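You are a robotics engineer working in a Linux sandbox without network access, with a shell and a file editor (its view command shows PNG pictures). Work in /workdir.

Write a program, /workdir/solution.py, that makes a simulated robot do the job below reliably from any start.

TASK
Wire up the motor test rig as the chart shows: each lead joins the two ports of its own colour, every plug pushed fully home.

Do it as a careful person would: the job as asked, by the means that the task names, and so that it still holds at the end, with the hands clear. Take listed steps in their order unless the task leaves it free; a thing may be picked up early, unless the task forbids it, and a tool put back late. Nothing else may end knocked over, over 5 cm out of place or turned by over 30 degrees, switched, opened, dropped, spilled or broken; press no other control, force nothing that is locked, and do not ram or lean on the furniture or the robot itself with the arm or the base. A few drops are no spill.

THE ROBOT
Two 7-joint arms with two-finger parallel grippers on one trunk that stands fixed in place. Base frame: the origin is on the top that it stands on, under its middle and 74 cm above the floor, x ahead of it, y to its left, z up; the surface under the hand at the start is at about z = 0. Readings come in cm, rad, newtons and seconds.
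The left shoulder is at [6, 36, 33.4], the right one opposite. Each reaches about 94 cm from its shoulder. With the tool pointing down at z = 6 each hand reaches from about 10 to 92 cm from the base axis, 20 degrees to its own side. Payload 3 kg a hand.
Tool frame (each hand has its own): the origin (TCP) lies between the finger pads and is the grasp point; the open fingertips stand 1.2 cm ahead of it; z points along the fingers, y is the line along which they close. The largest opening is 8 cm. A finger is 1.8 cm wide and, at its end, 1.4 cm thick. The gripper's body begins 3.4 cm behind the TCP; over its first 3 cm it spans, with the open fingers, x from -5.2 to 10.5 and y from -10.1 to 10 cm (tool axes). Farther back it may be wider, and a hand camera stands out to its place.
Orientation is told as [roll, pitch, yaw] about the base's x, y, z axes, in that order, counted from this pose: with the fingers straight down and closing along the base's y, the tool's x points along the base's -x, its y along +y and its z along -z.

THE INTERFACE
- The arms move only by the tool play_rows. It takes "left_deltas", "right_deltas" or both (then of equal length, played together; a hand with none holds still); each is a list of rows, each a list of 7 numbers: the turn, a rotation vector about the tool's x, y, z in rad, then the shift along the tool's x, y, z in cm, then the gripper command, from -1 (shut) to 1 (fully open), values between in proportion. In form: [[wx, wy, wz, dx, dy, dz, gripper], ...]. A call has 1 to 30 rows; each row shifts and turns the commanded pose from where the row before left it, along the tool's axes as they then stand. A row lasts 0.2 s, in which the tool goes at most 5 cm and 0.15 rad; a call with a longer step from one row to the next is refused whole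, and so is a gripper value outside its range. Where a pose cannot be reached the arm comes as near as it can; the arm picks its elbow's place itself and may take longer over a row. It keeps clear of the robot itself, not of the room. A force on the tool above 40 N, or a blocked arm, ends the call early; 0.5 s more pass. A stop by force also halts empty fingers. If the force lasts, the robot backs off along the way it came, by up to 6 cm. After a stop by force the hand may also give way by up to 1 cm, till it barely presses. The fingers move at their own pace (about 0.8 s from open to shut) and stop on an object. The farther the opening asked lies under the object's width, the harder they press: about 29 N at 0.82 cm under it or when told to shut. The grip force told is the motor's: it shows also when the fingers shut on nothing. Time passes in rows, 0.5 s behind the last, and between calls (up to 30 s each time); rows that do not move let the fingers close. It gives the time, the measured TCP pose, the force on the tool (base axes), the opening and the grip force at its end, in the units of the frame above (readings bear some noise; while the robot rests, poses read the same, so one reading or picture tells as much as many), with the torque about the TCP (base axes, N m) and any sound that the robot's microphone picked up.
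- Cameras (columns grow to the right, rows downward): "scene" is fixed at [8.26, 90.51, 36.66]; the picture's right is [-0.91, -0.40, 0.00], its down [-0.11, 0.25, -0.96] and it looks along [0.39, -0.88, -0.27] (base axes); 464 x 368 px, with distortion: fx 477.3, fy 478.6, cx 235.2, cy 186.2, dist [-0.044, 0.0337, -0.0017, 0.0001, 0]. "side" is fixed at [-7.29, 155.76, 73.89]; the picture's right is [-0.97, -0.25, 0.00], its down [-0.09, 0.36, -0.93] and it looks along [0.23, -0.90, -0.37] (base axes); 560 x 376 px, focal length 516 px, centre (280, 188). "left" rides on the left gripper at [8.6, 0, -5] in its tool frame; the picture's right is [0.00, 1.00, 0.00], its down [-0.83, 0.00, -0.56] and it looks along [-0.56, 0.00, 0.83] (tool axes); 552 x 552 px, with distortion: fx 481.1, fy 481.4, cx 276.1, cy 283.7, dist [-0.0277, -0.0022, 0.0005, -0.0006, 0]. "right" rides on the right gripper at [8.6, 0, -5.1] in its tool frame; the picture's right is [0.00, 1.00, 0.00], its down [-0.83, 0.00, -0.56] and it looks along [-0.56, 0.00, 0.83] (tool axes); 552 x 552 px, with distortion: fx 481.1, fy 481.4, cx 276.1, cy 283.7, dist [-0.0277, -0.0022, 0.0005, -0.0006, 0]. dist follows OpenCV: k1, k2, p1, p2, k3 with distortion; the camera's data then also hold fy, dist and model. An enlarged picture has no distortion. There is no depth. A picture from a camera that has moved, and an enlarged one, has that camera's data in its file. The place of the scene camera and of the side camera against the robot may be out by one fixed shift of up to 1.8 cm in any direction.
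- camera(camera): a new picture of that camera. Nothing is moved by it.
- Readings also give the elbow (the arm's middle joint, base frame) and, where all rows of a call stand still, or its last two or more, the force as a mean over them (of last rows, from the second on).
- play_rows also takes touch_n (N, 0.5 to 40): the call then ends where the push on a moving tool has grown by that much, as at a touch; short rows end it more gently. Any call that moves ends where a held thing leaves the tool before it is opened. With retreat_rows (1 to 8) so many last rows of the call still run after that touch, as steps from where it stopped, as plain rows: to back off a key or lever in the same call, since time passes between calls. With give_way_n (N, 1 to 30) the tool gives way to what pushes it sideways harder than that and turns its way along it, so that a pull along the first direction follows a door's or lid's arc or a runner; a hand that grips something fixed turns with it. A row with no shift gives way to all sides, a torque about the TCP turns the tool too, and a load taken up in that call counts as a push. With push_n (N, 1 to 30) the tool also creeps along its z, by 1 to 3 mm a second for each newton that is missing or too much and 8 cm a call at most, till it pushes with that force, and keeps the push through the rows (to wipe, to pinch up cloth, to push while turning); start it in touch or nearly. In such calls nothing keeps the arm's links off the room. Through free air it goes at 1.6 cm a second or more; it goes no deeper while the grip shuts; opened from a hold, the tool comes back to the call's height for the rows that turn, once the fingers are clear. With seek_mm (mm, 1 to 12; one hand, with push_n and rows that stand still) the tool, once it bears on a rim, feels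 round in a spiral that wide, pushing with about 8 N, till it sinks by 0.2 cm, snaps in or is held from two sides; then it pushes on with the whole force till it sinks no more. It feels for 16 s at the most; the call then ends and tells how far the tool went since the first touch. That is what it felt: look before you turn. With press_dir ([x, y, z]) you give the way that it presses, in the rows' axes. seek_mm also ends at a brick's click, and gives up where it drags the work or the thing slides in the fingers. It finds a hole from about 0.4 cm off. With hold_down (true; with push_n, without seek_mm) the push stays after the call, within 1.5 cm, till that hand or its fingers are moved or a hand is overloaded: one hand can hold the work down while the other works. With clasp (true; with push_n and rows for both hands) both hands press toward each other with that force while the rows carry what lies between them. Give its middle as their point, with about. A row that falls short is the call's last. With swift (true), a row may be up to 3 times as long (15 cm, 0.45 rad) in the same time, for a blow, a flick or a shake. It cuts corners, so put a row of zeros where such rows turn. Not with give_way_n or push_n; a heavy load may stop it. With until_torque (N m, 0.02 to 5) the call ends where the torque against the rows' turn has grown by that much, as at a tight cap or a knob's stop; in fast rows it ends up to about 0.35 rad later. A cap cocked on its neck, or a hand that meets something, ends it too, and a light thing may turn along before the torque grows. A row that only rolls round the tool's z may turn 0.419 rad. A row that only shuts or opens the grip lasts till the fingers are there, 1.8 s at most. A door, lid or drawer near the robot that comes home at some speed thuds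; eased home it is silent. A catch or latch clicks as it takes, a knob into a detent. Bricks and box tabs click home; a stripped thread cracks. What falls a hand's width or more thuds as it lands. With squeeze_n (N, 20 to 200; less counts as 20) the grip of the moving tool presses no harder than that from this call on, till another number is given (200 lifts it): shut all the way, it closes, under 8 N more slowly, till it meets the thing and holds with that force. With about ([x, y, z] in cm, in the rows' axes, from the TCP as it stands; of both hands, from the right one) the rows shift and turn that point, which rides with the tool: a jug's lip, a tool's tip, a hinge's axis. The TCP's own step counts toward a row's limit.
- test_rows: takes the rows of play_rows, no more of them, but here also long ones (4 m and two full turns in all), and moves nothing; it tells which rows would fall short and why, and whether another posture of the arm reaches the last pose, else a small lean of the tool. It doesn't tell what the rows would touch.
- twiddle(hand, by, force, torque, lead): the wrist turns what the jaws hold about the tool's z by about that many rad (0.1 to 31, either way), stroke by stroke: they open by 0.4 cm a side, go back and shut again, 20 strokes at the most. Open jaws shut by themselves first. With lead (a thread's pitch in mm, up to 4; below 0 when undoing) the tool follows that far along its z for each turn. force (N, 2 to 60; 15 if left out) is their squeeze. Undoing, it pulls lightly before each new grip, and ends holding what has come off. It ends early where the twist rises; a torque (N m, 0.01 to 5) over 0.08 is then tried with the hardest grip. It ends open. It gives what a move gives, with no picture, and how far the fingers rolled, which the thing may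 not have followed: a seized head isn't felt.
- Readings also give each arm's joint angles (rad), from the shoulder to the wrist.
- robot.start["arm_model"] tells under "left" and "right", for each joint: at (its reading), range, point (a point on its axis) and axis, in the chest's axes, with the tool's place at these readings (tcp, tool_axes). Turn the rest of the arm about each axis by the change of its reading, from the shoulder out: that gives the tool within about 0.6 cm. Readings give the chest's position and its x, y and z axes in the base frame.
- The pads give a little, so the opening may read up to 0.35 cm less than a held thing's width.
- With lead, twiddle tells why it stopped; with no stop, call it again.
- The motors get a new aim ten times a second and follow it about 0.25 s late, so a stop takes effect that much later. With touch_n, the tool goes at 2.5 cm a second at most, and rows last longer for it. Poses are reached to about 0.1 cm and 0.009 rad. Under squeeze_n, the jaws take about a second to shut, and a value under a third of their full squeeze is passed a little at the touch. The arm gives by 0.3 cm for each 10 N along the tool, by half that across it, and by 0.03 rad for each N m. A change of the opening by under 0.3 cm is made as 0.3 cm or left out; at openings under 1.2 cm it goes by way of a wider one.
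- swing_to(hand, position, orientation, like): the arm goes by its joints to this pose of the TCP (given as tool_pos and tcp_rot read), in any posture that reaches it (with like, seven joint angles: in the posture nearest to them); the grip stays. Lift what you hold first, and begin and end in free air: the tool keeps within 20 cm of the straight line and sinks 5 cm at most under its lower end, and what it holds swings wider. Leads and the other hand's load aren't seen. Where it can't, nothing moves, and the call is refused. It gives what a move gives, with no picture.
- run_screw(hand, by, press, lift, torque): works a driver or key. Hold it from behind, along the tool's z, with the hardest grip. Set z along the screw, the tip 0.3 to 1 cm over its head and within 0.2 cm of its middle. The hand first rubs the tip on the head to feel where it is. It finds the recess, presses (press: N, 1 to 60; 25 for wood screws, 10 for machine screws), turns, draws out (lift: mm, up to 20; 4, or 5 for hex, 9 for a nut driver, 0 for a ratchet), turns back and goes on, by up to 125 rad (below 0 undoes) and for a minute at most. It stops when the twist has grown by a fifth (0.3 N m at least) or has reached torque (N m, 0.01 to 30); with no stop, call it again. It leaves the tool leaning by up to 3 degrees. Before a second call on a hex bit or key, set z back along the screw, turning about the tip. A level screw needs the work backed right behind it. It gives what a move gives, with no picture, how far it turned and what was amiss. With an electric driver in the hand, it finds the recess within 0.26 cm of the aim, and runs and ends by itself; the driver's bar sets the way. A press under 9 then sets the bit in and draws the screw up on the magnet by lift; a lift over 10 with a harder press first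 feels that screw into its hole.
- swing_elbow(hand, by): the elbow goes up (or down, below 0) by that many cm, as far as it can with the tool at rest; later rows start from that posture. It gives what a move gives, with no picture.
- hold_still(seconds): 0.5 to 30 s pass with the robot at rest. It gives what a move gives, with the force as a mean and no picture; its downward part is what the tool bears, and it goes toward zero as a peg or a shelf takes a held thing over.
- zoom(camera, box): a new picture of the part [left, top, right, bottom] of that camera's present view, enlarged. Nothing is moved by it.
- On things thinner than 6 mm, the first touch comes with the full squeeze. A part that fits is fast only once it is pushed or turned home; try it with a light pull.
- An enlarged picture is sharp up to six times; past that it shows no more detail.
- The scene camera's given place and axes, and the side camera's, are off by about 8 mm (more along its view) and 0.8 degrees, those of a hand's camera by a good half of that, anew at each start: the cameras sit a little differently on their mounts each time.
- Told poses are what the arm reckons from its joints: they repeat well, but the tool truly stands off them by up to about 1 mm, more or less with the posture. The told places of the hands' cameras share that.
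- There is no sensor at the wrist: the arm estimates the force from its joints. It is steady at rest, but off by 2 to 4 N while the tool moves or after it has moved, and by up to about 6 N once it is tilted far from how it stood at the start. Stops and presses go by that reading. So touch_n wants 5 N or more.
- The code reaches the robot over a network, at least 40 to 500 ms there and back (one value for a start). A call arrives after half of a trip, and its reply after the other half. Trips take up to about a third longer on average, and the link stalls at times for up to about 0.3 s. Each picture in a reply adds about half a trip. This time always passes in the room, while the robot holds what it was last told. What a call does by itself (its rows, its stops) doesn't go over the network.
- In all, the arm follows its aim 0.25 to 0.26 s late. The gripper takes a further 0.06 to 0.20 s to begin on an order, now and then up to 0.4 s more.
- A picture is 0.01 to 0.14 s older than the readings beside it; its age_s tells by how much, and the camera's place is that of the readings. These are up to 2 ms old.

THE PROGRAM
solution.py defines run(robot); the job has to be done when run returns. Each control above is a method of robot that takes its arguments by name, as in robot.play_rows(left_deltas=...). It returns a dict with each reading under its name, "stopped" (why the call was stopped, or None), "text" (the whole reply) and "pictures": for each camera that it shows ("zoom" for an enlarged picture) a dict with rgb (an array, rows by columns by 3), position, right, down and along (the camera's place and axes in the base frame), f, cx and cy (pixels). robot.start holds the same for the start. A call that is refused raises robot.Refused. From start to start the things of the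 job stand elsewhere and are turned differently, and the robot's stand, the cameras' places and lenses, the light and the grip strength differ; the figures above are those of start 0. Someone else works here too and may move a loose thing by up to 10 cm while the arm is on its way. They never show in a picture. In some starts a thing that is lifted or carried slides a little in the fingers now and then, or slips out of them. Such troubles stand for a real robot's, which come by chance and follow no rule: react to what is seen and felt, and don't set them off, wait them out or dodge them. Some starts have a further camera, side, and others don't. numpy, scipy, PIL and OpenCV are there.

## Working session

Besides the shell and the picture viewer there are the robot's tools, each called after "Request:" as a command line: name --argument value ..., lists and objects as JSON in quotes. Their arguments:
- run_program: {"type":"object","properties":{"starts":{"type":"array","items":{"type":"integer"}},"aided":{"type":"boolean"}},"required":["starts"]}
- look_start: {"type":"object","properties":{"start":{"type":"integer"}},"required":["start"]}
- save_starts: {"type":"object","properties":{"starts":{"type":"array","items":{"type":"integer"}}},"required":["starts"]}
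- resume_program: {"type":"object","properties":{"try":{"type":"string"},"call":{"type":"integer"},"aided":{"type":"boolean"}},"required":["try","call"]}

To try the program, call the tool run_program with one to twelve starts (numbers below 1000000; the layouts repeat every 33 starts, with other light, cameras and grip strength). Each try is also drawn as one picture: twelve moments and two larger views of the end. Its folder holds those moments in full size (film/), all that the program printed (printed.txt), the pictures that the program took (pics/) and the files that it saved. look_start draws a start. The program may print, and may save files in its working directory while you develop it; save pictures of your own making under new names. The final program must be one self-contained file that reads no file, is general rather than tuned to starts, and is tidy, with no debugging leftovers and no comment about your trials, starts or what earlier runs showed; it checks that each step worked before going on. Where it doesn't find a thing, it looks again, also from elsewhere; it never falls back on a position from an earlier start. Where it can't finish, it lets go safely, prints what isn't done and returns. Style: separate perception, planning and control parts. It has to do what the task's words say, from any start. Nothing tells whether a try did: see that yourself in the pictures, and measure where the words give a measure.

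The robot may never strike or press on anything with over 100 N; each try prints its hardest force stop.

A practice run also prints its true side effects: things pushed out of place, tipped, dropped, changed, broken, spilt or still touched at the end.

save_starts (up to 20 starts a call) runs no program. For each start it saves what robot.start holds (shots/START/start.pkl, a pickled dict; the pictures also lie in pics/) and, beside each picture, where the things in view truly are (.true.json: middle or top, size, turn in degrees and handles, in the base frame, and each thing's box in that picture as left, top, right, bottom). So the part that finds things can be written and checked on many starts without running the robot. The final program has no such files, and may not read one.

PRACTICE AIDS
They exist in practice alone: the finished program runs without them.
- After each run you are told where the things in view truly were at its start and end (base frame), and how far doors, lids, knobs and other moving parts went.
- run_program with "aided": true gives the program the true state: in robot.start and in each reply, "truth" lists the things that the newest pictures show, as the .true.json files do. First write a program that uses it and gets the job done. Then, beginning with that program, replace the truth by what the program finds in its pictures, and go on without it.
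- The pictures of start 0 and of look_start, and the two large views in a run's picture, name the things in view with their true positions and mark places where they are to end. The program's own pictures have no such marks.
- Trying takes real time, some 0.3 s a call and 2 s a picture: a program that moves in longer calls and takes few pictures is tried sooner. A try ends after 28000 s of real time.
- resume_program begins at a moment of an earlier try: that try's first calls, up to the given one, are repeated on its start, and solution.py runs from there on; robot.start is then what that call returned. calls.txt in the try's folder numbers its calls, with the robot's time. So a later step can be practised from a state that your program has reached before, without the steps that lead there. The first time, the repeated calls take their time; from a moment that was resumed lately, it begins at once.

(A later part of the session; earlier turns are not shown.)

```bash
cd /workdir; cat src/d3_plugs.py
```

```text
def lying_poses(middles, yaws, shape, slopes=0.0):
    """Plug poses with the body's middle at these places; the pin points along the yaw."""
    yaws, slopes = np.broadcast_arrays(yaws, slopes)
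    poses = np.tile(np.eye(4), (len(yaws), 1, 1))
    poses[:, :3, :3] = Rotation.from_euler("yz", np.column_stack([-90 * DEG - slopes, yaws + np.pi])).as_matrix()
    poses[:, :3, 3] = middles + shape.middle * poses[:, :3, 2]
    return poses


def plug_scores(view, shape, poses):
    """How much the picture looks like a plug at each pose (1 at best), and how much of it is in view."""
    tips, axes = poses[:, None, :3, 3], poses[:, None, :3, 2]
    across = unit(np.cross(axes, tips - view.place))

    def share(colour, stations, widths, peak=False):
        aside = np.array([side * w for w in widths for side in (-1, 1)])[:, None]
        points = (tips - np.reshape(stations, (-1, 1)) * axes)[:, :, None] + aside * across[:, None]
        seen = view.shows(points)
        values = view.sample(points, view.shares[colour]) * seen
        if peak:
            return values.max(2).mean(1)
        return values.sum((1, 2)) / (seen.sum((1, 2)) + 0.5)

    colour, r = shape.colour, shape.radius
    stations = np.linspace(shape.pin + 0.2, shape.shoulder - 0.15, 5)
    body = share(colour, stations, (0.12, r - 0.17))
    pin = share(shape.pin_colour, np.linspace(0.15, shape.pin - 0.3, 3), (0.1,), peak=True)
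    cable = share(colour, shape.end + np.array([0.1, 0.8, 1.2]), (0.08, 0.3), peak=True)
    flanks = share(colour, stations, (r + 0.22, r + 0.45))
    ends = share(colour, (shape.pin - 0.7, shape.pin - 0.4, shape.neck + 0.15, shape.end), (r,))
    ahead = share(colour, (-0.4, -0.8), (0.08, 0.3), peak=True)
    score = body * (0.62 + 0.2 * pin + 0.18 * cable) - 0.7 * flanks - 0.35 * ends - 0.12 * ahead
    return score, view.shows(tips - stations[:, None] * axes).mean(1)


def polish(score, start, spread, random, rounds=5, count=120):
    """Climb from start to the values that score best, by ever narrower random trials."""
    best = np.array(start, float)
    for narrowing in 0.55 ** np.arange(rounds):
        trials = best + np.vstack([0 * best, random.normal(0, narrowing, (count, len(best))) * spread])
        scores = score(trials)
        best = trials[scores.argmax()]
    return best, scores.max()


def find_plugs(view, shape, room, least=0.5):
    """(score, pose) of the plugs of one colour that lie in view, the best first."""
    points = grid(view.place - 32, view.place + 32, 0.2, 0)
    points[..., 2] = room.floor_height(points) + shape.radius
    share = view.sample(points, view.shares[shape.colour]) * view.shows(points)
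    blobs = cv2.GaussianBlur(share, (0, 0), 1.5) - cv2.GaussianBlur(share, (0, 0), 6)
    ridge = (blobs > 0.25) & (blobs > cv2.dilate(blobs, np.ones((3, 3))) - 0.04)
    middles = points[ridge][np.argsort(-blobs[ridge])]
    middles = middles[room.in_sight(middles, view.place)][:1000]
    yaws = np.arange(0, 360, 15) * DEG
    scores = np.array([plug_scores(view, shape, lying_poses(middles, np.full(len(middles), yaw), shape))[0]
                       for yaw in yaws]).reshape(len(yaws), -1) if len(middles) else np.zeros((1, 1))
    random, found = np.random.default_rng(0), []
    while scores.max() > 0.6 * least and len(found) < 6:
        yaw, index = np.unravel_index(scores.argmax(), scores.shape)
        middle = middles[index]
        scores[:, length(middles - middle) < 1.0] = 0

        def poses(x):
            return lying_poses(middle + x[:, :3], x[:, 3], shape)

        x, score = max((polish(lambda x: np.prod(plug_scores(view, shape, poses(x)), 0),
                               (0, 0, 0, yaws[yaw] + half), (0.2, 0.2, 0, 0.1), random) for half in (0, np.pi)),
                       key=lambda result: result[1])
        found.append((score, poses(x[None])[0]))
    return distinct([(score, pose) for score, pose in found if score > least], shape)


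def distinct(found, shape):
    """The best of each cluster of (score, pose), the best first."""
    kept = []
    for score, pose in sorted(found, key=lambda plug: -plug[0]):
        if all(length(shape.centre(pose) - shape.centre(near)) > 1.1 for _, near in kept):
            kept.append((score, pose))
    return kept


def outline(view, pose, corners, spacing=0.08):
    """Points (in the plug's frame) on the outline of a convex part, with the outline's outward normals."""
    pixels = view.project(apply(pose, corners))
    hull = cv2.convexHull(np.float32(pixels), returnPoints=False)[:, 0]
    hull = np.r_[hull, hull[0]]
    sides = np.diff(pixels[hull], axis=0)
    way = np.r_[0, np.cumsum(length(sides))]
    marks = np.arange(0, way[-1], spacing * view.scale(pose[:3, 3]))
    normals = unit(sides[np.searchsorted(way, marks, "right") - 1, ::-1] * (1, -1))
    return np.column_stack([np.interp(marks, way, corners[hull, i]) for i in range(3)]), normals


def plug_edges(view, shape, pose, bladed):
    """For each of the plug's parts: the points of its outline, their normals, and whether it is the blade."""
    def turned(*rings):
        return np.concatenate([ring(radius, 8 if bladed else 32) - behind * UP for behind, radius in rings])

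    def before(behind, corners):
        points, normals = outline(view, pose, corners)
        return points[-points[:, 2] < behind], normals[-points[:, 2] < behind], False

    face, eye = (shape.pin, shape.radius), apply(inverse(pose), view.place)
    yield before(shape.neck - 0.05, turned(face, (shape.shoulder, shape.radius), (shape.neck, 0.25)))
    if unit(eye)[2] > 0.25:
        yield before(shape.neck, turned(face))
    if not shape.keyed:
        yield before(shape.pin - 0.35, turned((0.05, 0.13), (0.2, 0.2), (shape.pin, 0.2)))
    elif bladed:
        for corners in blade_faces(shape, eye):
            points, normals = outline(view, pose, corners, 0.05)
            to_face = (shape.pin + points[:, 2:]) / (points[:, 2:] - eye[2])
            hidden = length((points + to_face * (eye - points))[:, :2]) < shape.radius + 0.05
            free = ~(hidden & (eye[2] < -shape.pin)) & (points[:, 2] > 0.08 - shape.pin)
            yield points[free], normals[free], True


def blade_faces(shape, eye):
    """The corners of those faces of a blade that are well seen from a place in the plug's frame."""
    signs, middle = np.array(list(itertools.product((-1, 1), repeat=3))), -shape.pin / 2 * UP
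    corners = middle + signs * (BLADE_WIDTH, BLADE_THICKNESS, shape.pin) / 2
    return [corners[signs[:, axis] * facing > 0] for axis, facing in enumerate(unit(eye - middle))
            if abs(facing) > 0.05 and (axis < 2 or facing > 0)]


def edge_strengths(view, pixels, width, from_dark):
    """How clearly the colour changes, or turns lighter, at each of the pixels, which run in rows (0 to 1)."""
    profiles = np.pad(np.log(lookup(view.image, pixels) + 8), ((0, 0), (width, width), (0, 0)), "edge")
    sums = np.cumsum(profiles, 1)
    steps = (sums[:, 2 * width:] + sums[:, :-2 * width] - 2 * sums[:, width:-width]) / (0.55 * width)
    return np.tanh(length(np.maximum(steps, 0) if from_dark else steps))


def edge_terms(view, shape, pose, reach, freedoms):
    """For points on the plug's outline: how a small move of the plug shifts them outward, their normals,
    and how far out the picture has the edge (cm; NaN where it has none)."""
    scale, offsets, rows = view.scale(shape.centre(pose)), np.linspace(-1, 1, 41) * (reach + 0.06), []
    spacing = offsets[1] - offsets[0]
    for points, normals, is_blade in plug_edges(view, shape, pose, freedoms == 6):
        shown = view.shows(apply(pose, points))
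        points, normals = points[shown], normals[shown]
        pixels = view.project(apply(pose, points))
        steps = edge_strengths(view, pixels[:, None] + normals[:, None] * offsets[:, None] * scale,
                               max(int((0.07 if freedoms == 6 else 0.11) / spacing), 3), is_blade)
        at = np.clip((steps - 0.2 * np.abs(offsets) / reach).argmax(1), 1, len(offsets) - 2)
        before, peak, after = (np.take_along_axis(steps, at[:, None] + d, 1)[:, 0] for d in (-1, 0, 1))
        fraction = np.clip((before - after) / np.minimum(2 * (before + after - 2 * peak), -1e-6), -0.5, 0.5)
        found = np.where(peak > 0.35, offsets[at] + (fraction + 0.5) * spacing, np.nan)
        moves = [view.project(apply(pose @ shape.nudge(0.01 * axis), points)) - pixels for axis in np.eye(freedoms)]
        rows.append(((np.array(moves) * normals).sum(-1).T / (0.01 * scale), normals, found))
    return [np.concatenate(column) for column in zip(*rows)]


def fit_outline(views, doubts, shape, guess, spread, first=0.0, reaches=(0.45, 0.35, 0.22, 0.15, 0.12)):
    """Lay the plug's outline on the pictures. doubts tells by how much each view may be shifted (cm), and
    spread by how much the guess may be off (as in PlugShape.nudge; a sixth value brings in the blade).
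    Gives the pose and, for each view, by how much the outline's points miss their edges."""
    count = len(spread)
    values = np.r_[first + np.zeros(count), np.zeros(3 * len(views))]
    spread = np.r_[spread, np.ravel([(doubt, doubt, 0.03) for doubt in doubts])]
    for reach in reaches:
        terms, misses, pose = [], [], guess @ shape.nudge(values[:count])
        for view, at in zip(views, itertools.count(count, 3)):
            slide = values[at:at + 2] @ view.pose[:3, :2].T
            moves, normals, found = edge_terms(view, shape, shifted(pose, slide), reach, count)
            terms.append(np.pad(moves, ((0, 0), (0, 3 * len(views)))))
            terms[-1][:, at:at + 3] = np.column_stack([normals, np.ones(len(normals))])
            misses.append(found - values[at + 2])
        valid = np.isfinite(np.concatenate(misses))
        all_terms, all_misses = np.concatenate(terms)[valid], np.concatenate(misses)[valid]
        change = np.zeros(len(values))
        for noise in reach * np.array([1, 0.5, 0.3, 0.2, 0.15]):
            weights = 1 / (0.05 ** 2 * (1 + ((all_misses - all_terms @ change) / noise) ** 2))
            change = np.linalg.solve(all_terms.T * weights @ all_terms + np.diag(spread ** -2.0),
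                                     all_terms.T * weights @ all_misses - values / spread ** 2)
        values += change
    misses = [np.nan_to_num(miss - term @ change, nan=1) for term, miss in zip(terms, misses)]
    return guess @ shape.nudge(values[:count]), misses


def fit_plug(*arguments):
    """Like fit_outline, but gives for each view the share of the outline that fits."""
    pose, misses = fit_outline(*arguments)
    return pose, [np.sum(np.abs(miss) < 0.045) / (len(miss) + 10) for miss in misses]


def fit_blade(views, doubts, shape, guess, spread):
    """The pose of a plug with a blade, whose roll may be any, and the share of its outline that fits."""
    def fitted(start, *steps):
        mix = (inverse(start) @ guess)[:3, :3] ** 2
        turned = np.sqrt(np.r_[mix @ np.square(spread[:3]), mix[:2, :2] @ np.square(spread[3:]), 0.05])
        pose, misses = fit_outline(views, doubts, shape, start, turned, *steps)
        hits = np.exp(-(np.concatenate(misses) / 0.025) ** 2)
        return -np.sum(hits - 0.2), pose, hits.mean()

    _, rough, _ = ranked(fitted(guess @ turn("z", roll)) for roll in np.arange(-90, 90, 15) * DEG)[0]
    return ranked(fitted(rough @ turn("z", roll), 0.0, (0.08, 0.06, 0.04))
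                  for roll in np.arange(-45, 46, 5) * DEG)[0][1:]


def squared(hold):
    """The hold turned about the plug's axis till the plug's y lies along the tool's."""
    return hold @ turn("z", np.arctan2(-hold[1, 0], hold[1, 1]))


def track_plug(view, doubt, shape, hold, spread):
    """Like fit_plug in one view, for a held plug, which may have slid; all is in the tool's frame."""
    guess = squared(hold)

    def score(trials):
        poses = np.array([guess @ shape.nudge(values) for values in trials])
        return plug_scores(view, shape, poses)[0] - 0.01 * ((trials / spread) ** 2).sum(1)

    rough, _ = polish(score, np.zeros(5), np.array(spread), np.random.default_rng(0), count=250)
    near, far = (fit_plug([view], [doubt], shape, guess, spread, first) for first in (0.0, rough))
    pose, (fit,) = far if far[1][0] > near[1][0] + 0.1 else near
    return pose @ inverse(guess) @ hold, fit


def track_blade(views, shape, hold):
    """Like fit_blade, for a held plug; of the two rolls that look alike, it keeps to the hold's."""
    seen, fit = fit_blade(views, [0.02] * len(views), shape, squared(hold), (0.25, 0.15, 0.25, 0.03, 0.15))
    return seen @ turn("z", np.pi * (seen[:3, 0] @ hold[:3, 0] < 0)), fit


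def locate_resting_plug(views, shape, guess, room):
    """A plug's pose from a view from above and others from the side, and the share of its outline
    that fits. Unless they show otherwise, it lies flat."""
    middle, yaw = shape.centre(guess), np.arctan2(guess[1, 2], guess[0, 2])
    ray, doubts = views[0].place - middle, [1e-3] + [0.05] * (len(views) - 1)
    rises, slopes = grid((-0.6, -48 * DEG), (3.5, 49 * DEG), (0.15, 6 * DEG), 0).reshape(-1, 3).T[:2]
    options = []
    for pointing in (yaw, yaw + np.pi):
        poses = lying_poses(middle + rises[:, None] * ray / ray[2], pointing, shape, slopes)
        scores = sum(plug_scores(view, shape, poses)[0] for view in views) - 0.05 * (np.abs(rises) + np.abs(slopes))
        free, fits = fit_plug(views, doubts, shape, poses[scores.argmax()], (0.3, 0.3, 0.4, 0.15, 0.15))
        centre = shape.centre(free)
        rest = room.floor_height(centre) + shape.radius
        level = lying_poses((*centre[:2], rest), [np.arctan2(free[1, 2], free[0, 2])], shape)[0]
        level, level_fits = fit_plug(views, doubts, shape, level, (0.04, 0.4, 0.4, 0.1, 0.02))
        raised = (abs(free[2, 2]) > 0.08 or centre[2] > rest + 0.2) and sum(fits) > sum(level_fits) + 0.08
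        pose, fits = (free, fits) if raised else (level, level_fits)
        likeness = sum(plug_scores(view, shape, pose[None])[0][0] for view in views)
        options.append((sum(fits) + likeness, pose, np.mean(fits)))
    return max(options, key=lambda option: option[0])[1:]


def resting_roll(views, shape, plug):
    """By how much a lying plug has to be turned about its axis to have its blade as the views show it."""
    seen, _ = fit_blade(views, [1e-3] + [0.05] * (len(views) - 1), shape, plug, (0.05, 0.05, 0.05, 0.02, 0.02))
    return np.arctan2(seen[:3, 0] @ plug[:3, 1], seen[:3, 0] @ plug[:3, 0])


class PortWatch:
    """What close views from one side after another show of a port and of the plug in it."""

    def __init__(self, port, shape):
        self.port, self.shape = port, shape
        self.seat = seated_pose(np.eye(4), port, shape)
        self.slack = 0.06 if shape.keyed else 0.085     # a plug that stands higher over its seat is not home
        self.signs = 0.0        # over 0 for a plug in the port, under 0 for an open hole
        self.agreement = 0.0    # the weight of the views that have the plug home, less twice that of the others
        self.views, self.doubts = [], []

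    def take_in(self, view, rig):
        """Tie the view to the port's disc, which leaves out the errors of the camera's place, and weigh it."""
        place = apply(rig, PORT_PLACES[self.port])
        offset = locate_discs(view, place[None], 0.2, 0.45)[0] - place
        seen, slant = length(offset) < 0.35, length(unit(view.place - place)[:2])
        self.signs -= 2 * (hole_contrast(view, rig, self.port, self.shape.keyed) > 0.38)
        view.pose = inverse(shifted(rig, offset if seen else np.zeros(3))) @ view.pose
        self.views.append(view)
        self.doubts.append(0.01 if seen else 0.08)
        rise, fit = self.measure(self.views[-1:], self.doubts[-1:], (0, 0.4, 0.8), 0.01)
        self.signs += np.clip(10 * (fit - 0.48), -1.5, 1.5)
        self.agreement += max(fit - 0.42, 0.01) * slant * (1 if seen else 0.2) * (1 if -0.1 < rise < self.slack else -2)

    def measure(self, views, doubts, guesses, lean):
        """How high the plug stands by the best fit to all these views at once, and how well that fits."""
        pose, fits = max((fit_plug(views, doubts, self.shape, shifted(self.seat, rise * UP),
                                   (0.02, 0.02, 0.3, lean, lean), 0.0, (0.2, 0.12, 0.1)) for rise in guesses),
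                         key=lambda result: sum(result[1]))
        return (self.shape.centre(pose) - self.shape.centre(self.seat))[2], np.mean(fits)

    def rise(self):
        return self.measure(self.views, self.doubts, (0, 0.2, 0.4, 0.7), 0.02)[0]

    def is_plain(self, weight):
        """Whether the port is open, or views of so much weight agree that its plug is home."""
        return self.signs < -3.1 or self.signs > 1 and self.agreement > weight

    def is_empty(self):
        return self.signs < 0

    def is_amiss(self):
        """Whether a single view gives cause to look again."""
        return self.is_empty() or self.rise() > 2 * self.slack
```

```bash
cd /workdir; cat src/i_job.py
```

```text
# =============================================================================
# The job: its steps, their checks, and what to do where one fails
# =============================================================================

# The leans about the tool's axes, in degrees, through which a binding blade is rocked.
ROCKING = ((0, 4, 0), (0, -4, 0), (3, 0, 3), (-3, 0, -3), (0, 9, 0), (0, -9, 0), (-3, 0, 5), (3, 0, -5), (0, 0, 0))

# How far a plug may be off its hold (as in PlugShape.nudge) once it has been taken, carried, or pushed.
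TAKEN, CARRIED, PUSHED = (0.15, 0.1, 0.2, 0.01, 0.08), (0.02, 0.1, 0.1, 0.01, 0.04), (0.08, 0.1, 0.35, 0.01, 0.15)

BEVEL = 0.29            # how deep the bevel round a slot goes
OVER_CABLES = 6.0       # with the tool so high over a port, its pads do not get under the leads nearby

# The hands and the yaws, in degrees, with which the ports are looked at.
CHECKING_SIDES = (("left", -40), ("left", -100), ("left", 10), ("right", 50), ("right", 100), ("right", 145))


class Job:
    ROUNDS, ATTEMPTS = 8, 6

    def __init__(self, robot):
        self.hands, self.room, self.floor = Hands(robot), Room(), Floor()
        self.planner = Planner(robot.start, self.room, self.floor)
        self.arms = self.planner.arms
        self.eyes = Eyes(self.hands, self.arms)
        self.rigs = {}          # the rig's pose as each arm reckons it
        self.ports = {}         # colour: its two ports, the outer one first
        self.spots = {}         # colour: where its lead was last seen or left
        self.loads = {}         # hand: what it holds
        self.high = set()       # the ports whose plugs stood high at the last check
        self.pushes = np.zeros(PORT_COUNT, int)     # how often each port's plug was seated again

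    def wire_up(self):
        for subject, step in (("rig", self.study_rig), ("bench", self.survey)):
            if not any(self.attempt(subject, step) for _ in range(3)):
                return
        for _ in range(self.ROUNDS):
            self.wire_leads()
            if self.attempt("ports", self.check_ports, 0.3) and not self.undone():
                break

    def undone(self):
        """The colours of the leads that have not been seen with both plugs fully home."""
        return [colour for colour in COLOURS
                if not self.ports or not self.wired(colour) or self.high & set(self.ports[colour])]

    def wired(self, colour):
        return all(port in self.room.seated for port in self.ports[colour])

    def wire_leads(self):
        """Bring one plug after another home, always of the first lead that lacks one and has attempts left."""
        attempts = dict.fromkeys(COLOURS, self.ATTEMPTS)
        while due := [colour for colour in COLOURS if attempts[colour] and not self.wired(colour)]:
            attempts[due[0]] -= 1
            if not self.attempt(f"{due[0]} lead", self.connect, self.errand(due[0])) or self.hands.pops:
                self.attempt("ports", self.check_ports)

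    def attempt(self, subject, step, *arguments):
        """Tells whether the step worked; if not, the hands are empty and back again."""
        try:
            step(*arguments)
            return True
        except Trouble as trouble:
            print(f"{subject}: {trouble}")
            self.recover()
            return False

    def errand(self, colour):
        first, second = sorted(self.ports[colour], key=lambda port: port in self.room.seated)
        return self.planner.errand(PlugShape(colour), first, second if second in self.room.seated else None)

    def connect(self, errand):
        try:
            giver = self.pick_up(errand)
        except NoGrasp as trouble:
            self.rearrange(errand, trouble.plug)
            raise
        self.hand_over(giver, errand)
        self.plug_in(other(giver), errand)

    def rearrange(self, errand, plug):
        """Lay a lead whose plugs cannot be taken down anew; if need be, unplug its other end for that."""
        shape, picks = errand.shape, []
        if errand.anchor is None:
            picks, plug = self.planner.pinches(self.planner.on_lead(shape, plug)), None
        elif plug is not None:
            picks = self.planner.pinches(self.planner.at_plug(shape, plug))
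        if shape.colour in self.spots:
            self.planner.note_mishap(self.spots[shape.colour])
        if picks:
            self.pinch_up(errand, picks[0], plug)
            self.set_down(picks[0].hand)
            self.rest(picks[0].hand)
        elif errand.anchor is not None:
            back = self.planner.errand(shape, errand.anchor_port, None)
            self.plug_in(self.unplug(back), back)

    def recover(self):
        """Put down what is still held, and bring both hands back."""
        for hand in sorted(HANDS, key=lambda hand: hand in self.loads):
            for step in (self.set_down, self.let_go, self.rest, self.rest):
                try:
                    step(hand)
                except Trouble as trouble:
                    print(trouble)

    # --- moving ------------------------------------------------------------------------------------

    def go(self, hand, joints, load=None):
        """Swing to the posture, planning anew where the arm leaves its way; tells whether it got there."""
        arm = self.arms[hand]
        if np.abs(self.hands.joints(hand) - joints).max() < 0.02:
            return True
        for _ in range(3):
            way = self.planner.route(hand, self.hands.state(), joints, load)
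            if way is None:
                break
            if all(self.hands.swing(hand, arm, posture) for posture in way):
                return True
            if self.hands.is_at(hand, arm.poses(joints[None])[0]):
                return True
        return False

    def go_to_any(self, hand, poses, dislike=0.0):
        joints, _, cost = self.planner.approaches(hand, np.array(poses), self.hands.width(hand),
                                                  near=self.hands.joints(hand))
        cost = cost + dislike
        cost[~self.planner.clear_of_partner(hand, joints, 8, self.hands.joints(other(hand)))] = np.inf
        return any(self.go(hand, joints[i]) for i in np.argsort(cost)[:3] if np.isfinite(cost[i]))

    def rest(self, hand):
        """Bring the arm back; where it finds no way, it first draws the hand back."""
        for _ in range(4):
            if self.go(hand, self.planner.rests[hand]):
                return
            self.hands.touch(hand, self.planner.retreat(hand, self.hands.state()), 12, 0.5)
        raise Trouble(f"the {hand} arm found no way back")

    def look_at(self, hand, point, distance):
        ways = np.array(list(itertools.product((0, -40, 40, -80, 80), (0, -14, 12)))) * DEG
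        poses = [viewing_pose(point, distance, yaw, STRAIGHT_DOWN + lean) for yaw, lean in ways]
        return self.go_to_any(hand, poses, np.abs(ways) @ (0.3, 4))

    # --- getting to know the bench -----------------------------------------------------------------

    def study_rig(self):
        for hand in HANDS:
            pose = self.hands.pose(hand)
            self.hands.slide(hand, shifted(pose, max(36 - pose[2, 3], 0.1) * UP), 4)
        self.rest("right")
        for place in ((35, 3, 0), (25, 12, 0), (40, 18, 0), (35, -12, 0), (20, -5, 0)):
            if self.look_at("left", np.array(place), 44):
                self.room.rig = find_rig(self.eyes.view("left"))
                if self.room.rig is not None:
                    break
        else:
            raise Trouble("the rig was not found")
        for hand in HANDS:
            self.study_camera(hand)
            self.rest(hand)
        if not self.ports:
            raise Trouble("the ports' colours were not made out")

    def study_camera(self, hand):
        """See the ports from several sides, to learn the camera's mount and colours and the rig's pose."""
        middle, side, views = apply(self.room.rig, (-3.5, 3, 2.6)), self.arms[hand].side, []
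        for distance, yaw, pitch in ((38, 0, 34), (27, 0, 5), (27, 50, 5), (27, 95, 0), (27, 95, 28), (27, 140, 30)):
            poses = [viewing_pose(middle, distance + more, -side * yaw * DEG, pitch * DEG) for more in (0, 6)]
            if self.go_to_any(hand, poses, (0, 1)):
                views.append(self.eyes.view(hand))
        self.eyes.mounts[hand], self.rigs[hand] = calibrate(views, self.room.rig)
        self.room.rig = self.rigs[hand]
        self.eyes.palettes[hand] = Palette(views[0], self.room.rig)
        self.ports = self.ports or pair_ports(views, self.eyes.palettes[hand], self.room.rig)
        self.room.pairs = list(self.ports.values())

    def survey(self):
        """Look the whole bench over for the chart and the loose leads."""
        views = []
        for hand in HANDS:
            for x, y in ((15, 19), (40, 22)):
                if self.look_at(hand, np.array([x, self.arms[hand].side * y, 0]), 46):
                    views.append(self.eyes.view(hand))
                    self.floor.take_in(views[-1], self.room)
            self.rest(hand)
        if self.room.chart is None:
            self.room.chart = find_chart(self.floor)
        for colour in COLOURS:
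            shape = PlugShape(colour)
            if not any(port in self.room.seated for port in self.ports[colour]):
                found = distinct([plug for view in views for plug in find_plugs(view, shape, self.room)], shape)
                places = [shape.centre(plug) for _, plug in found[:1]] + [p for p, _ in self.floor.strands(colour)]
                self.spots.update({colour: place for place in places[:1]})

    def watch_ports(self, weight):
        """Look at the ports from one side after another, till it is plain what each of them holds."""
        watches = [PortWatch(port, PlugShape(colour)) for colour, ports in self.ports.items() for port in ports]
        for hand, yaw in CHECKING_SIDES:
            doubtful = [watch for watch in watches if not watch.is_plain(weight)]
            if doubtful:
                self.rest(other(hand))
                self.hands.fingers(hand, 8)
                middle = np.mean([self.room.port(watch.port) for watch in doubtful], 0)
                poses = [viewing_pose(middle, far, yaw * DEG, pitch * DEG) for far in (30, 36) for pitch in (-7, 2)]
                for watch in doubtful if self.go_to_any(hand, poses, np.arange(4)) else ():
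                    watch.take_in(self.eyes.port_view(hand, self.room.port(watch.port)), self.rigs[hand])
        for hand in HANDS:
            self.rest(hand)
        return [watch for watch in watches if watch.views]

    def check_ports(self, weight=0.06):
        """Note which ports hold a plug, and see to the plugs that are not fully home."""
        self.hands.pops, self.high = 0, set()
        watches = self.watch_ports(weight)
        for watch in watches:
            if not watch.is_empty():
                self.room.seated.setdefault(watch.port, np.zeros(3))
            elif watch.port in self.room.seated:
                print(f"{watch.shape.colour} lead: a plug is out of its port again")
                self.spots[watch.shape.colour] = self.room.port(watch.port) + 4 * self.room.seated.pop(watch.port)
        for watch in watches:
            if not watch.is_empty() and not watch.is_plain(weight) and (rise := watch.rise()) > watch.slack:
                print(f"{watch.shape.colour} lead: a plug stands {rise:.2f} cm high")
                self.high.add(watch.port)
                self.attempt(f"{watch.shape.colour} lead", self.seat_again, watch.shape, watch.port, rise)

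    # --- taking a lead up --------------------------------------------------------------------------

    def look_for(self, errand):
        """Look for the lead's loose plugs from one place after another. Each time that there seem to be
        some, gives the hand that sees them and each (score, pose)."""
        shape = errand.shape
        for attempt in range(3):
            if attempt == 2 and errand.anchor is None or shape.colour not in self.spots:
                self.survey()
            spot = self.spots.get(shape.colour, self.room.port(errand.port))
            if errand.anchor is not None and attempt:
                spot = errand.anchor + (3 - 2 * attempt) * 5 * np.cross(UP, unit(spot - errand.anchor))
            hand = "left" if spot[1] > 0 else "right"
            self.rest(other(hand))
            self.hands.fingers(hand, 8)
            if self.look_at(hand, spot * (1, 1, 0), 34 + 5 * attempt):
                view = self.eyes.view(hand)
                self.floor.take_in(view, self.room)
                found = [(score, plug) for score, plug in find_plugs(view, shape, self.room)
                         if errand.anchor is None or length(plug[:3, 3] - errand.anchor) < CABLE_LENGTH + 3]
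                if found:
                    yield hand, found[:2]

    def look_from_side(self, hand, shape, plug):
        """A close view of a lying plug from its side, in a list that is empty if there is no way to one."""
        middle, yaw = shape.centre(plug), np.arctan2(plug[1, 2], plug[0, 2])
        ways = np.array(list(itertools.product((-90, 90), (0, -25, 25, -50, 50), (0, 10), (26, 33))))
        poses = np.array([viewing_pose(middle, far, yaw + (side + off) * DEG, pitch * DEG)
                          for side, off, pitch, far in ways])
        rays = middle + np.arange(2, 14, 2)[:, None, None] * unit((poses @ CAMERA)[:, :3, 3] - middle)
        hidden = 5 * (self.room.distance(rays).min(0) < 0.5) + (self.room.loop_distance(rays).min(0) < 0)
        found = self.go_to_any(hand, poses, np.abs(ways) @ (0, 0.03, 0.08, 0.08) + hidden)
        return [self.eyes.close_view(hand, middle + UP, 10)] if found else []

    def loose_plugs(self, errand):
        """The lead's loose plugs that a closer look confirms, the handiest first, each with its views."""
        shape, confirmed = errand.shape, False
        for hand, found in self.look_for(errand):
            found = ranked((min((pick.cost for pick in self.planner.picks(shape, plug)), default=50) - 5 * score,
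                            plug, self.eyes.close_view(hand, shape.centre(plug), 10)) for score, plug in found)
            for _, plug, above in found:
                views = [above] + self.look_from_side(hand, shape, plug)
                plug, fit = locate_resting_plug(views, shape, plug, self.room)
                if fit > 0.58:
                    confirmed = True
                    yield plug, views
            if confirmed:
                return

    def choose_pick(self, errand):
        """The best grasp, with its plug, the roll of that plug's blade, and the side to which the cable bends."""
        shape = errand.shape
        stuck = None
        for plug, views in self.loose_plugs(errand):
            stuck, self.spots[shape.colour] = plug, shape.centre(plug)
            roll = turn("z", resting_roll(views, shape, plug) if shape.keyed else 0)
            curl = self.floor.curl(shape, plug) * (errand.anchor is None)
< truncated lines 284-407 >
...ape.keyed else 0)
        self.loads = {taker: Load(shape, hold, load.anchor, meeting.curl, meeting.outlet)}
        away = backed(self.hands.pose(giver), HOVER)
        for opening in PICK_OPENING + np.array((1, 2.5)):
            self.hands.fingers(giver, opening)
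            if not self.hands.touch(giver, away, 10, 0.5):
                break
        self.rest(giver)
        self.measure_hold(taker)

    def measure_hold(self, hand, spread=TAKEN, least_fit=0.25):
        """See how the plug sits in the fingers; tells how far the camera has it beside their middle."""
        load, shape = self.loads[hand], self.loads[hand].shape
        view = self.eyes.grip_view(hand, hand, shape.points(load.hold, 1.8)[0], 5)
        hold, fit = track_plug(view, 0.03, PlugShape(shape.colour, load.hold), load.hold, spread)
        if shape.keyed:
            blade, blade_fit = track_blade([view], shape, hold)
            hold, fit = (blade, blade_fit) if blade_fit > 0.6 else (hold, fit)
        hold = hold if fit > 0.4 else load.hold
        if fit < least_fit or hold[2, 2] < np.cos(20 * DEG):
            raise Trouble("the plug sits badly in the fingers")
        load.hold = centred(hold)
        return hold[1, 3]

    # --- plugging in and putting down --------------------------------------------------------------

    def plug_in(self, hand, errand):
        shape, load, self.room.rig = errand.shape, self.loads[hand], self.rigs[hand]
        ways = self.planner.insertions(hand, errand, load.hold, (0, np.pi) if shape.keyed else ROLLS,
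                                       self.hands.joints(hand), load.curl)
        way = self.lay_down(hand, errand, ways) if load.anchor is None else self.go_over_port(hand, ways)
        self.push_home(hand, errand, way.roll)
        self.leave_plug(hand, errand)

    def push_home(self, hand, errand, roll, skipped=0):
        if errand.shape.keyed:
            self.push_blade_home(hand, errand, roll)
        else:
            self.push_pin_home(hand, errand, roll, skipped)

    def leave_plug(self, hand, errand):
        """Press a plug that has snapped in right down, and let go of it."""
        load, watch = self.loads.pop(hand), PortWatch(errand.port, errand.shape)
        port = self.room.port(errand.port)
        self.room.seated.pop(errand.port, None)
        cramped = self.planner.finger_clearance(self.hands.pose(hand), 1.1) < 0.3
        self.room.seated[errand.port] = BEARINGS[bearing_of(self.hands.pose(hand)[:3, :3] @ load.curl)]
        if cramped:     # the fingertips may have come down on the rig
            self.hands.relax(hand)
            self.regrip(hand, shifted(self.hands.pose(hand), 0.35 * UP))
        self.hands.ease_in(hand, 20)
        self.hands.relax(hand)
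        self.loosen(hand)
        watch.take_in(self.eyes.port_view(hand, port), self.room.rig)
        self.hands.shift(hand, max(port[2] + OVER_CABLES - self.hands.pose(hand)[2, 3], 0.1) * UP)
        self.withdraw(hand, load.outlet)
        self.rest(hand)
        if watch.is_amiss():
            raise Trouble("the plug does not look home")

    def seat_again(self, shape, port, rise):
        """Push on a plug that stands high. If that was in vain, a cable may lie under it: then it is put in anew."""
        self.pushes[port] += 1
        if self.pushes[port] > 7:
            raise Trouble("it does not go further in")
        partner, = set(self.ports[shape.colour]) - {port}
        errand = self.planner.errand(shape, port, partner if partner in self.room.seated else None)
        hand = self.grasp_standing(errand, rise)
        if self.pushes[port] % 2:
            self.hands.ease_in(hand, 24)
        else:
            self.draw_out(hand, port)
            axes = inverse(seated_pose(self.room.rig, port, shape)) @ self.hands.pose(hand) @ self.loads[hand].hold
            self.push_home(hand, errand, np.arctan2(axes[1, 0], axes[0, 0]), self.pushes[port] - 1)
        self.leave_plug(hand, errand)

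    def go_over_port(self, hand, ways):
        """Go to the first of the insertions to which there is a way, and give it."""
        for way in ways[:4]:
            if self.go(hand, way.hover, self.loads[hand]):
                return way
        raise Trouble("there is no way to the port")

    def lay_down(self, hand, errand, ways):
        """Go to the port so that the lead's other plug comes to lie beside the rig; gives the insertion."""
        load = self.loads[hand]
        for first, poses, way in itertools.islice(self.planner.lay_downs(hand, errand, ways, load.curl), 4):
            if self.go(hand, first, load):
                out = unit((poses[0] - way.pose)[:3, 3] * (1, 1, 0))
                self.hands.trace(hand, poses[1:], 1.2)
                self.planner.note_laying(errand.port, out)
                self.spots[load.shape.colour] = self.room.port(errand.port) + 12 * out
                return way
        raise Trouble("there is no way to lay the lead down")

    def push_pin_home(self, hand, errand, roll, skipped):
        """Line the pin up with its hole, feel for that, and push till the plug snaps in.
        So many of the ways in are skipped, as they have been tried before."""
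        load, shape, port = self.loads[hand], errand.shape, self.room.port(errand.port)
        seat = seated_pose(self.room.rig, errand.port, shape) @ turn("z", roll)
        favoured = unit((self.spots[shape.colour] - port if load.anchor is None else port - load.anchor) * (1, 1, 0))
        entries = self.planner.entries(errand, load, seat @ inverse(load.hold), favoured)
        for tried, shifts in enumerate(itertools.islice(entries, skipped, skipped + 4)):
            self.hands.slide(hand, shifted(seat @ inverse(load.hold), (shape.pin + 2.5) * UP), 1.0)
            aside = self.measure_hold(hand, PUSHED, 0.66) if tried else self.measure_hold(hand, CARRIED)
            tool = shifted(seat, self.disc_offset(hand, port)) @ inverse(shifted(load.hold, (0, aside, 0)))
            self.hands.trace(hand, [shifted(tool, by) for by in shifts], 0.6)
            snapped = self.hands.press(hand, 10, seek_mm=4)
            *astray, height = (self.hands.pose(hand) - tool)[:3, 3]
            if -0.2 < height < shape.pin - 0.25 and length(np.array(astray)) < 0.45:
                if snapped or self.twist_home(hand) or self.grip_anew(hand, seat) and self.twist_home(hand):
                    return
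            self.hands.relax(hand)
        self.hands.shift(hand, 3 * UP)
        raise Trouble("the plug did not snap in")

    def disc_offset(self, hand, place):
        """By how much the hand's camera has a port off its place; nothing, where it is not clearly seen."""
        offset = locate_discs(self.eyes.close_view(hand, place, 5), place[None], 0.2)[0] - place
        return offset if length(offset) < 0.3 else np.zeros(3)

    def twist_home(self, hand):
        """Push on a pin that has entered its hole, twisting it to and fro if it binds; tells whether it snapped in."""
        if self.hands.ease_in(hand, 24):
            return True
        tip = self.loads[hand].hold[:3, 3]
        spins = self.planner.twisting(hand, self.hands.joints(hand), self.hands.pose(hand), tip)
        return any(not self.hands.reading["stopped"] and self.hands.rock(hand, 25, spins, tip) for _ in range(2))

    def grip_anew(self, hand, seat):
        """Take a plug that has slid in the fingers straight again; tells whether it stood in its hole for that."""
        load = self.loads[hand]
        self.hands.relax(hand)
        if not self.hands.is_caught(hand):
            return False
        load.hold = make_pose(load.hold[2, 3] * UP)
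        home = seat @ inverse(load.hold)
        rise = max((self.hands.pose(hand) - home)[2, 3], 0.3, 0.45 - self.planner.finger_clearance(home, 1.1))
        self.regrip(hand, shifted(home, rise * UP))
        return True

    def regrip(self, hand, pose):
        self.hands.fingers(hand, RELEASE_OPENING)
        self.hands.slide(hand, pose, 0.3)
        self.hands.fingers(hand, 0)

    def push_blade_home(self, hand, errand, roll):
        """Line the blade up with its slot, tap about for that, and push till the plug snaps in."""
        for _ in range(4):
            mouth = self.line_up_blade(hand, errand, roll)
            if self.tap_for_slot(hand, mouth) and self.rock_home(hand):
                return
            self.hands.relax(hand)
            self.hands.shift(hand, 3.5 * UP)
            self.measure_hold(hand, PUSHED)
        raise Trouble("the plug did not snap in")

    def line_up_blade(self, hand, errand, roll):
        """Measure the blade in the fingers against several backgrounds, and the port from close by.
        Gives the plug's pose with its tip in the slot's mouth."""
        load, shape, views = self.loads[hand], errand.shape, []
        mouth = shifted(seated_pose(self.room.rig, errand.port, shape), shape.pin * UP)
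        for height in (7.5, 5, 2.5):
            self.hands.slide(hand, shifted(mouth @ turn("z", roll) @ inverse(load.hold), height * UP))
            views.append(self.eyes.grip_view(hand, hand, load.hold[:3, 3], 4))
        hold, fit = track_blade(views, shape, load.hold)
        load.hold = hold if fit > 0.58 else load.hold
        self.hands.shift(hand, 1.5 * UP)
        ways = [way for half in (0, np.pi)
                for way in self.planner.insertions(hand, errand, load.hold, [roll + half], self.hands.joints(hand))]
        mouth = mouth @ turn("z", self.go_over_port(hand, ways).roll)
        self.hands.slide(hand, shifted(mouth @ inverse(load.hold), 2.5 * UP))
        return shifted(mouth, self.disc_offset(hand, mouth[:3, 3]))

    def tap(self, hand, plug):
        """Set the held plug down lightly at this pose; gives where it came to rest."""
        load, now = self.loads[hand], self.hands.pose(hand)
        goal = plug @ inverse(load.hold)
        self.hands.trace(hand, [shifted(now, ((goal - now)[2, 3] + 0.5) * UP), shifted(goal, 0.5 * UP),
                                shifted(goal, 0.3 * UP)], 0.7)
        self.hands.touch(hand, shifted(goal, -0.9 * UP), 7, 0.08)
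        return self.hands.pose(hand) @ load.hold

    def tap_for_slot(self, hand, mouth):
        """Tap till the blade sinks into the slot; tells whether it did.

        The picture leaves the tip's place open along the line of sight, which a tap beside the slot settles."""
        load, search = self.loads[hand], SlotSearch(mouth)
        tip = self.tap(hand, shifted(mouth @ make_pose((0, 0.6, 0)), 0.3 * UP))[:3, 3]
        sight = tip - (self.hands.pose(hand) @ CAMERA)[:3, 3]
        load.hold = shifted(load.hold, (mouth[2, 3] - tip[2]) * sight / sight[2] @ self.hands.pose(hand)[:3, :3])
        for _ in range(9):
            plug = self.tap(hand, search.best())
            depth = (mouth - plug)[2, 3]
            if depth > BEVEL or depth > 0.09 and self.twist_into_slot(hand, mouth):
                return True
            search.rule_out(plug)
        return False

    def twist_into_slot(self, hand, mouth):
        """Twist a blade that bears on the slot's bevel, each way as long as it sinks; tells whether it got past."""
        hold, steps = self.loads[hand].hold, 0
        self.hands.press(hand, 8)
        for way in (1, -1, 1):
            deepest = depth = (mouth - self.hands.pose(hand) @ hold)[2, 3]
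            while way * steps < 4 and depth > deepest - 0.025:
                if self.hands.heard("snap") or depth > BEVEL + 0.07:
                    return True
                self.hands.rock(hand, 8, [way * 1.3 * DEG * hold[:3, 2]] * 3, hold[:3, 3])
                depth, steps = (mouth - self.hands.pose(hand) @ hold)[2, 3], steps + way
                deepest = max(deepest, depth)
        return depth > BEVEL - 0.05

    def rock_home(self, hand):
        """Push on a blade that has entered its slot, rocking it where it binds; tells whether it snapped in."""
        tip, leaning = self.loads[hand].hold[:3, 3], np.zeros(3)
        snapped = self.hands.heard("snap") or self.hands.ease_in(hand, 24)
        for lean in np.array(ROCKING) * DEG:
            if snapped:
                break
            snapped, leaning = self.hands.rock(hand, 24, [(lean - leaning) / 5] * 5, tip), lean
        return snapped or self.hands.press(hand, 30, seek_mm=1)

    def set_down(self, hand):
        """Lay what the hand holds on a bare part of the table, and let go of it there."""
        load = self.loads.pop(hand, None)
        if load is None:
            return
        self.spots[load.shape.colour] = self.hands.pose(hand)[:3, 3]
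        if self.hands.width(hand) > 0.12:
            self.take_up(hand, load)
            del self.loads[hand]
            for first, poses in itertools.islice(self.planner.set_downs(hand, self.hands.joints(hand), load), 4):
                if self.go(hand, first, load):
                    self.spots[load.shape.colour] = (0.3 * poses[0] + 0.7 * poses[-1])[:3, 3]
                    self.hands.trace(hand, poses[1:-1], 1.2)
                    self.hands.touch(hand, poses[-1], 8, 0.4)
                    break
            else:
                pose = self.hands.pose(hand)
                self.hands.touch(hand, shifted(pose, -self.planner.headroom(pose, load) * UP), 8, 1.0)
            self.let_go(hand, load.outlet)

    def let_go(self, hand, outlet=0):
        """Open the fingers a little, and draw them off the plug and its cable."""
        if self.hands.opening[hand] > 5 or np.abs(self.hands.joints(hand) - self.planner.rests[hand]).max() < 0.1:
            return
        self.loosen(hand)
        self.withdraw(hand, outlet)

    def loosen(self, hand):
        self.hands.fingers(hand, max(self.hands.opening[hand], RELEASE_OPENING))
        self.hands.back(hand, 2.2)

    def withdraw(self, hand, outlet):
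        """Rise from between the cables; where one hangs on a finger, go back and try another way."""
        start, taken = self.hands.pose(hand), None
        for opening, step, rise in self.planner.withdrawals(hand, self.hands.joints(hand), start, outlet):
            if taken is not None:
                self.hands.trace(hand, [taken[0], start], 1.1, exact=False)
            self.hands.fingers(hand, opening)
            taken = rise
            if not (self.hands.play(hand, np.vstack([step, rise[:2]]), touch_n=12)
                    or self.hands.play(hand, rise[2:], touch_n=5)):
                break
        else:
            self.hands.play(hand, straight(self.hands.pose(hand), taken[-1], 0.3))
        self.hands.fingers(hand, 6)


def centred(hold):
    """The hold once the fingers have pressed the plug into their middle plane."""
    along = hold[:3, 2]
    return shifted(tilted(hold, np.cross(along, unit(along * (1, 0, 1)))), (0, -hold[1, 3], 0))


def run(robot):
    job = Job(robot)
    job.wire_up()
    print(f"Leads not done: {', '.join(job.undone())}." if job.undone() else "All leads are wired.")
```

```bash
cd /workdir; for r in $(seq 173 184); do d=runs/097_start$r; echo $r $(wc -l < $d/calls.txt) $(tail -n1 $d/calls.txt) "| pics" $(ls $d/pics/*.png | wc -l) $(du -sm $d/pics | cut -f1)MB "|" $(ls -l --time-style=+%T -t $d/pics | sed -n 2p | awk '{print $6,$7}') $(ls -l --time-style=+%T -tr $d/pics | sed -n 2p | awk '{print $6,$7}') "|" $(tail -n1 $d/printed.txt); done; cat runs/097_start173/printed.txt; cat runs/097_start180/printed.txt; free -m
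```

```text
173 825 825 1338.3 s zoom | pics 196 71MB | 00:00:00 000_left.json 00:00:00 886_zoom.png | black lead: the plug does not look home
174 1030 1030 1666.5 s swing_to | pics 262 93MB | 00:00:00 000_left.json 00:00:00 999_zoom.png | All leads are wired.
175 936 936 1831.3 s swing_to | pics 238 99MB | 00:00:00 000_left.json 00:00:00 999_zoom.png | All leads are wired.
176 837 837 1386.3 s swing_to | pics 196 75MB | 00:00:00 000_left.json 00:00:00 897_zoom.png | All leads are wired.
177 928 928 1562.8 s swing_to | pics 227 93MB | 00:00:00 000_left.json 00:00:00 994_zoom.png | All leads are wired.
178 879 879 1475.2 s swing_to | pics 223 91MB | 00:00:00 000_left.json 00:00:00 939_zoom.png | All leads are wired.
179 954 954 1717.1 s swing_to | pics 250 99MB | 00:00:00 000_left.json 00:00:00 999_zoom.png | All leads are wired.
180 796 796 1415.1 s zoom | pics 193 63MB | 00:00:00 000_left.json 00:00:00 856_zoom.png | black lead: the plug does not look home
181 909 909 1528.8 s swing_to | pics 241 82MB | 00:00:00 000_left.json 00:00:00 972_zoom.png | All leads are wired.
182 1176 1176 1909.3 s swing_to | pics 268 96MB | 00:00:00 000_left.json 00:00:00 999_zoom.png | All leads are wired.
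183 814 814 1496.7 s swing_to | pics 181 72MB | 00:00:00 000_left.json 00:00:00 879_zoom.png | All leads are wired.
184 864 864 1622.2 s swing_to | pics 207 68MB | 00:00:00 000_left.json 00:00:00 926_zoom.png | All leads are wired.
black lead: the plug does not look home
black lead: the plug does not look home
               total        used        free      shared  buff/cache   available
Mem:            3984         438        3254          13         583        3546
Swap:              0           0           0
```

```bash
cd /workdir; cat src/h2_eyes.py; cat src/c_vision.py
```

```text
class Eyes:
    """The hands' cameras, with what is known of their mounts and colours."""

    def __init__(self, hands, arms):
        self.hands, self.arms = hands, arms
        self.lenses = {hand: View(hands.reading["pictures"][hand]) for hand in HANDS}
        self.fittings = {hand: inverse(hands.pose(hand)) @ self.lenses[hand].told for hand in HANDS}
        self.mounts = {hand: np.eye(4) for hand in HANDS}
        self.palettes = dict.fromkeys(HANDS)

    def robot_balls(self, hand):
        """The hand's fingers and the other arm, which its camera may see."""
        partner, width = other(hand), self.hands.width(hand)
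        fingers = finger_balls(width) + (0, 0, 0, 0.3 * (width > 5))
        centres, radii = self.arms[partner].balls(self.hands.joints(partner)[None], self.hands.width(partner))
        return np.vstack([centres[0], apply(self.hands.pose(hand), fingers[:, :3])]), np.r_[radii, fingers[:, 3]]

    def view(self, hand):
        return View(self.hands.picture(hand), self.mounts[hand], self.robot_balls(hand), self.palettes[hand])

    def close_view(self, hand, point, size):
        """An enlarged picture of a region `size` wide around the point."""
        lens = self.lenses[hand]
        lens.pose = self.hands.pose(hand) @ self.fittings[hand] @ self.mounts[hand]
        bounds = np.array(lens.image.shape[1::-1])
        half = np.clip(lens.scale(point) * size / 2, bounds[0] / 12, bounds.min() / 2)
        middle = np.clip(lens.project(point), half, bounds - half)
        picture = self.hands.enlarged(hand, np.r_[middle - half, middle + half])
        return View(picture, self.mounts[hand], self.robot_balls(hand), self.palettes[hand], size)

    def port_view(self, hand, place):
        return self.close_view(hand, place + 1.5 * UP, 6)

    def grip_view(self, hand, holder, point, size):
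        """A close view of what the holder has in its fingers; the point and the view are in that tool's frame."""
        tool = self.hands.pose(holder)
        view = self.close_view(hand, apply(tool, point), size)
        view.pose = inverse(tool) @ view.pose
        return view
# =============================================================================
# Perception: the rig, the chart, the leads and their plugs
# =============================================================================

class View:
    """A picture with its camera. mount corrects the told place of a hand's camera, and
    balls (centres, radii) are parts of the robot that may be in the way. It shows about span cm across."""

    def __init__(self, picture, mount=np.eye(4), balls=((), ()), palette=None, span=42):
        axes = np.column_stack([picture["right"], picture["down"], picture["along"]])
        self.told = make_pose(picture["position"], Rotation.from_matrix(axes).as_matrix())
        self.pose = self.told @ mount
        self.image = np.ascontiguousarray(picture["rgb"], np.float32)
        self.focal = np.array([picture["f"], picture.get("fy", picture["f"])])
        self.centre = np.array([picture["cx"], picture["cy"]])
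        self.dist = picture.get("dist", (0, 0, 0, 0, 0))
        self.depth = self.ball_depths(self.local(np.reshape(balls[0], (-1, 3))), np.array(balls[1]))
        self.depth[:2] = self.depth[-2:] = self.depth[:, :2] = self.depth[:, -2:] = 0
        self.shares = palette.shares(self.image, span) if palette else {}

    @property
    def place(self):
        return self.pose[:3, 3]

    def local(self, points):
        return (np.asarray(points, float) - self.place) @ self.pose[:3, :3]

    def ball_depths(self, centres, radii):
        """For each pixel, the depth of the nearest ball that covers it."""
        size = self.image.shape[1::-1]
        pixels = np.stack(np.meshgrid(*(np.arange(1.5, n, 4) for n in size)), -1)
        rays = unit(np.dstack([(pixels - self.centre) / self.focal, np.ones(pixels.shape[:2])]))
        along = rays @ centres.T
        covered = (along > 0) & (along ** 2 > (centres ** 2).sum(1) - radii ** 2)
        depths = np.min(np.where(covered, centres[:, 2], 1e3), -1, initial=1e3)
        return cv2.resize(np.float32(depths), size, interpolation=cv2.INTER_NEAREST)

    def scale(self, point):
        """Pixels to the cm at the point."""
        return self.focal[0] / max(self.local(point)[2], 1)

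    def project(self, points):
        local = self.local(points)
        depth = np.maximum(local[..., 2], 1e-3)
        x, y = local[..., 0] / depth, local[..., 1] / depth
        k1, k2, p1, p2, k3 = self.dist
        r2 = np.minimum(x * x + y * y, 1.5)
        radial = 1 + r2 * (k1 + r2 * (k2 + r2 * k3))
        bent = np.stack([x * radial + 2 * p1 * x * y + p2 * (r2 + 2 * x * x),
                         y * radial + 2 * p2 * x * y + p1 * (r2 + 2 * y * y)], -1)
        return np.clip(bent * self.focal + self.centre, -1e4, 1e4)

    def shows(self, points):
        """Whether the points lie in the picture, and not behind the robot."""
        depth = self.local(points)[..., 2]
        return (depth > 1) & (depth < self.sample(points, self.depth))

    def sample(self, points, image=None):
        """The picture's (or another image's) values where the points appear."""
        return lookup(self.image if image is None else image, self.project(points))


def lookup(image, pixels):
    places = np.asarray(pixels, np.float32).reshape(-1, 2)
    padded = np.resize(places, (len(places) // 512 + 1, 512, 2))
    values = cv2.remap(image, padded, None, cv2.INTER_LINEAR, borderMode=cv2.BORDER_REPLICATE)
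    return values.reshape(-1, *image.shape[2:])[:len(places)].reshape(np.shape(pixels)[:-1] + image.shape[2:])


def ring(radius, count=40):
    return radius * np.array([flat(angle) for angle in np.arange(count) * 2 * np.pi / count])


def grid(low, high, step, height):
    """Points on a level plane; x grows with the rows and y with the columns."""
    x, y = np.meshgrid(*map(np.arange, low[:2], high[:2], np.broadcast_to(step, 2)), indexing="ij")
    return np.stack([x, y, np.full_like(x, height, float)], -1)
```

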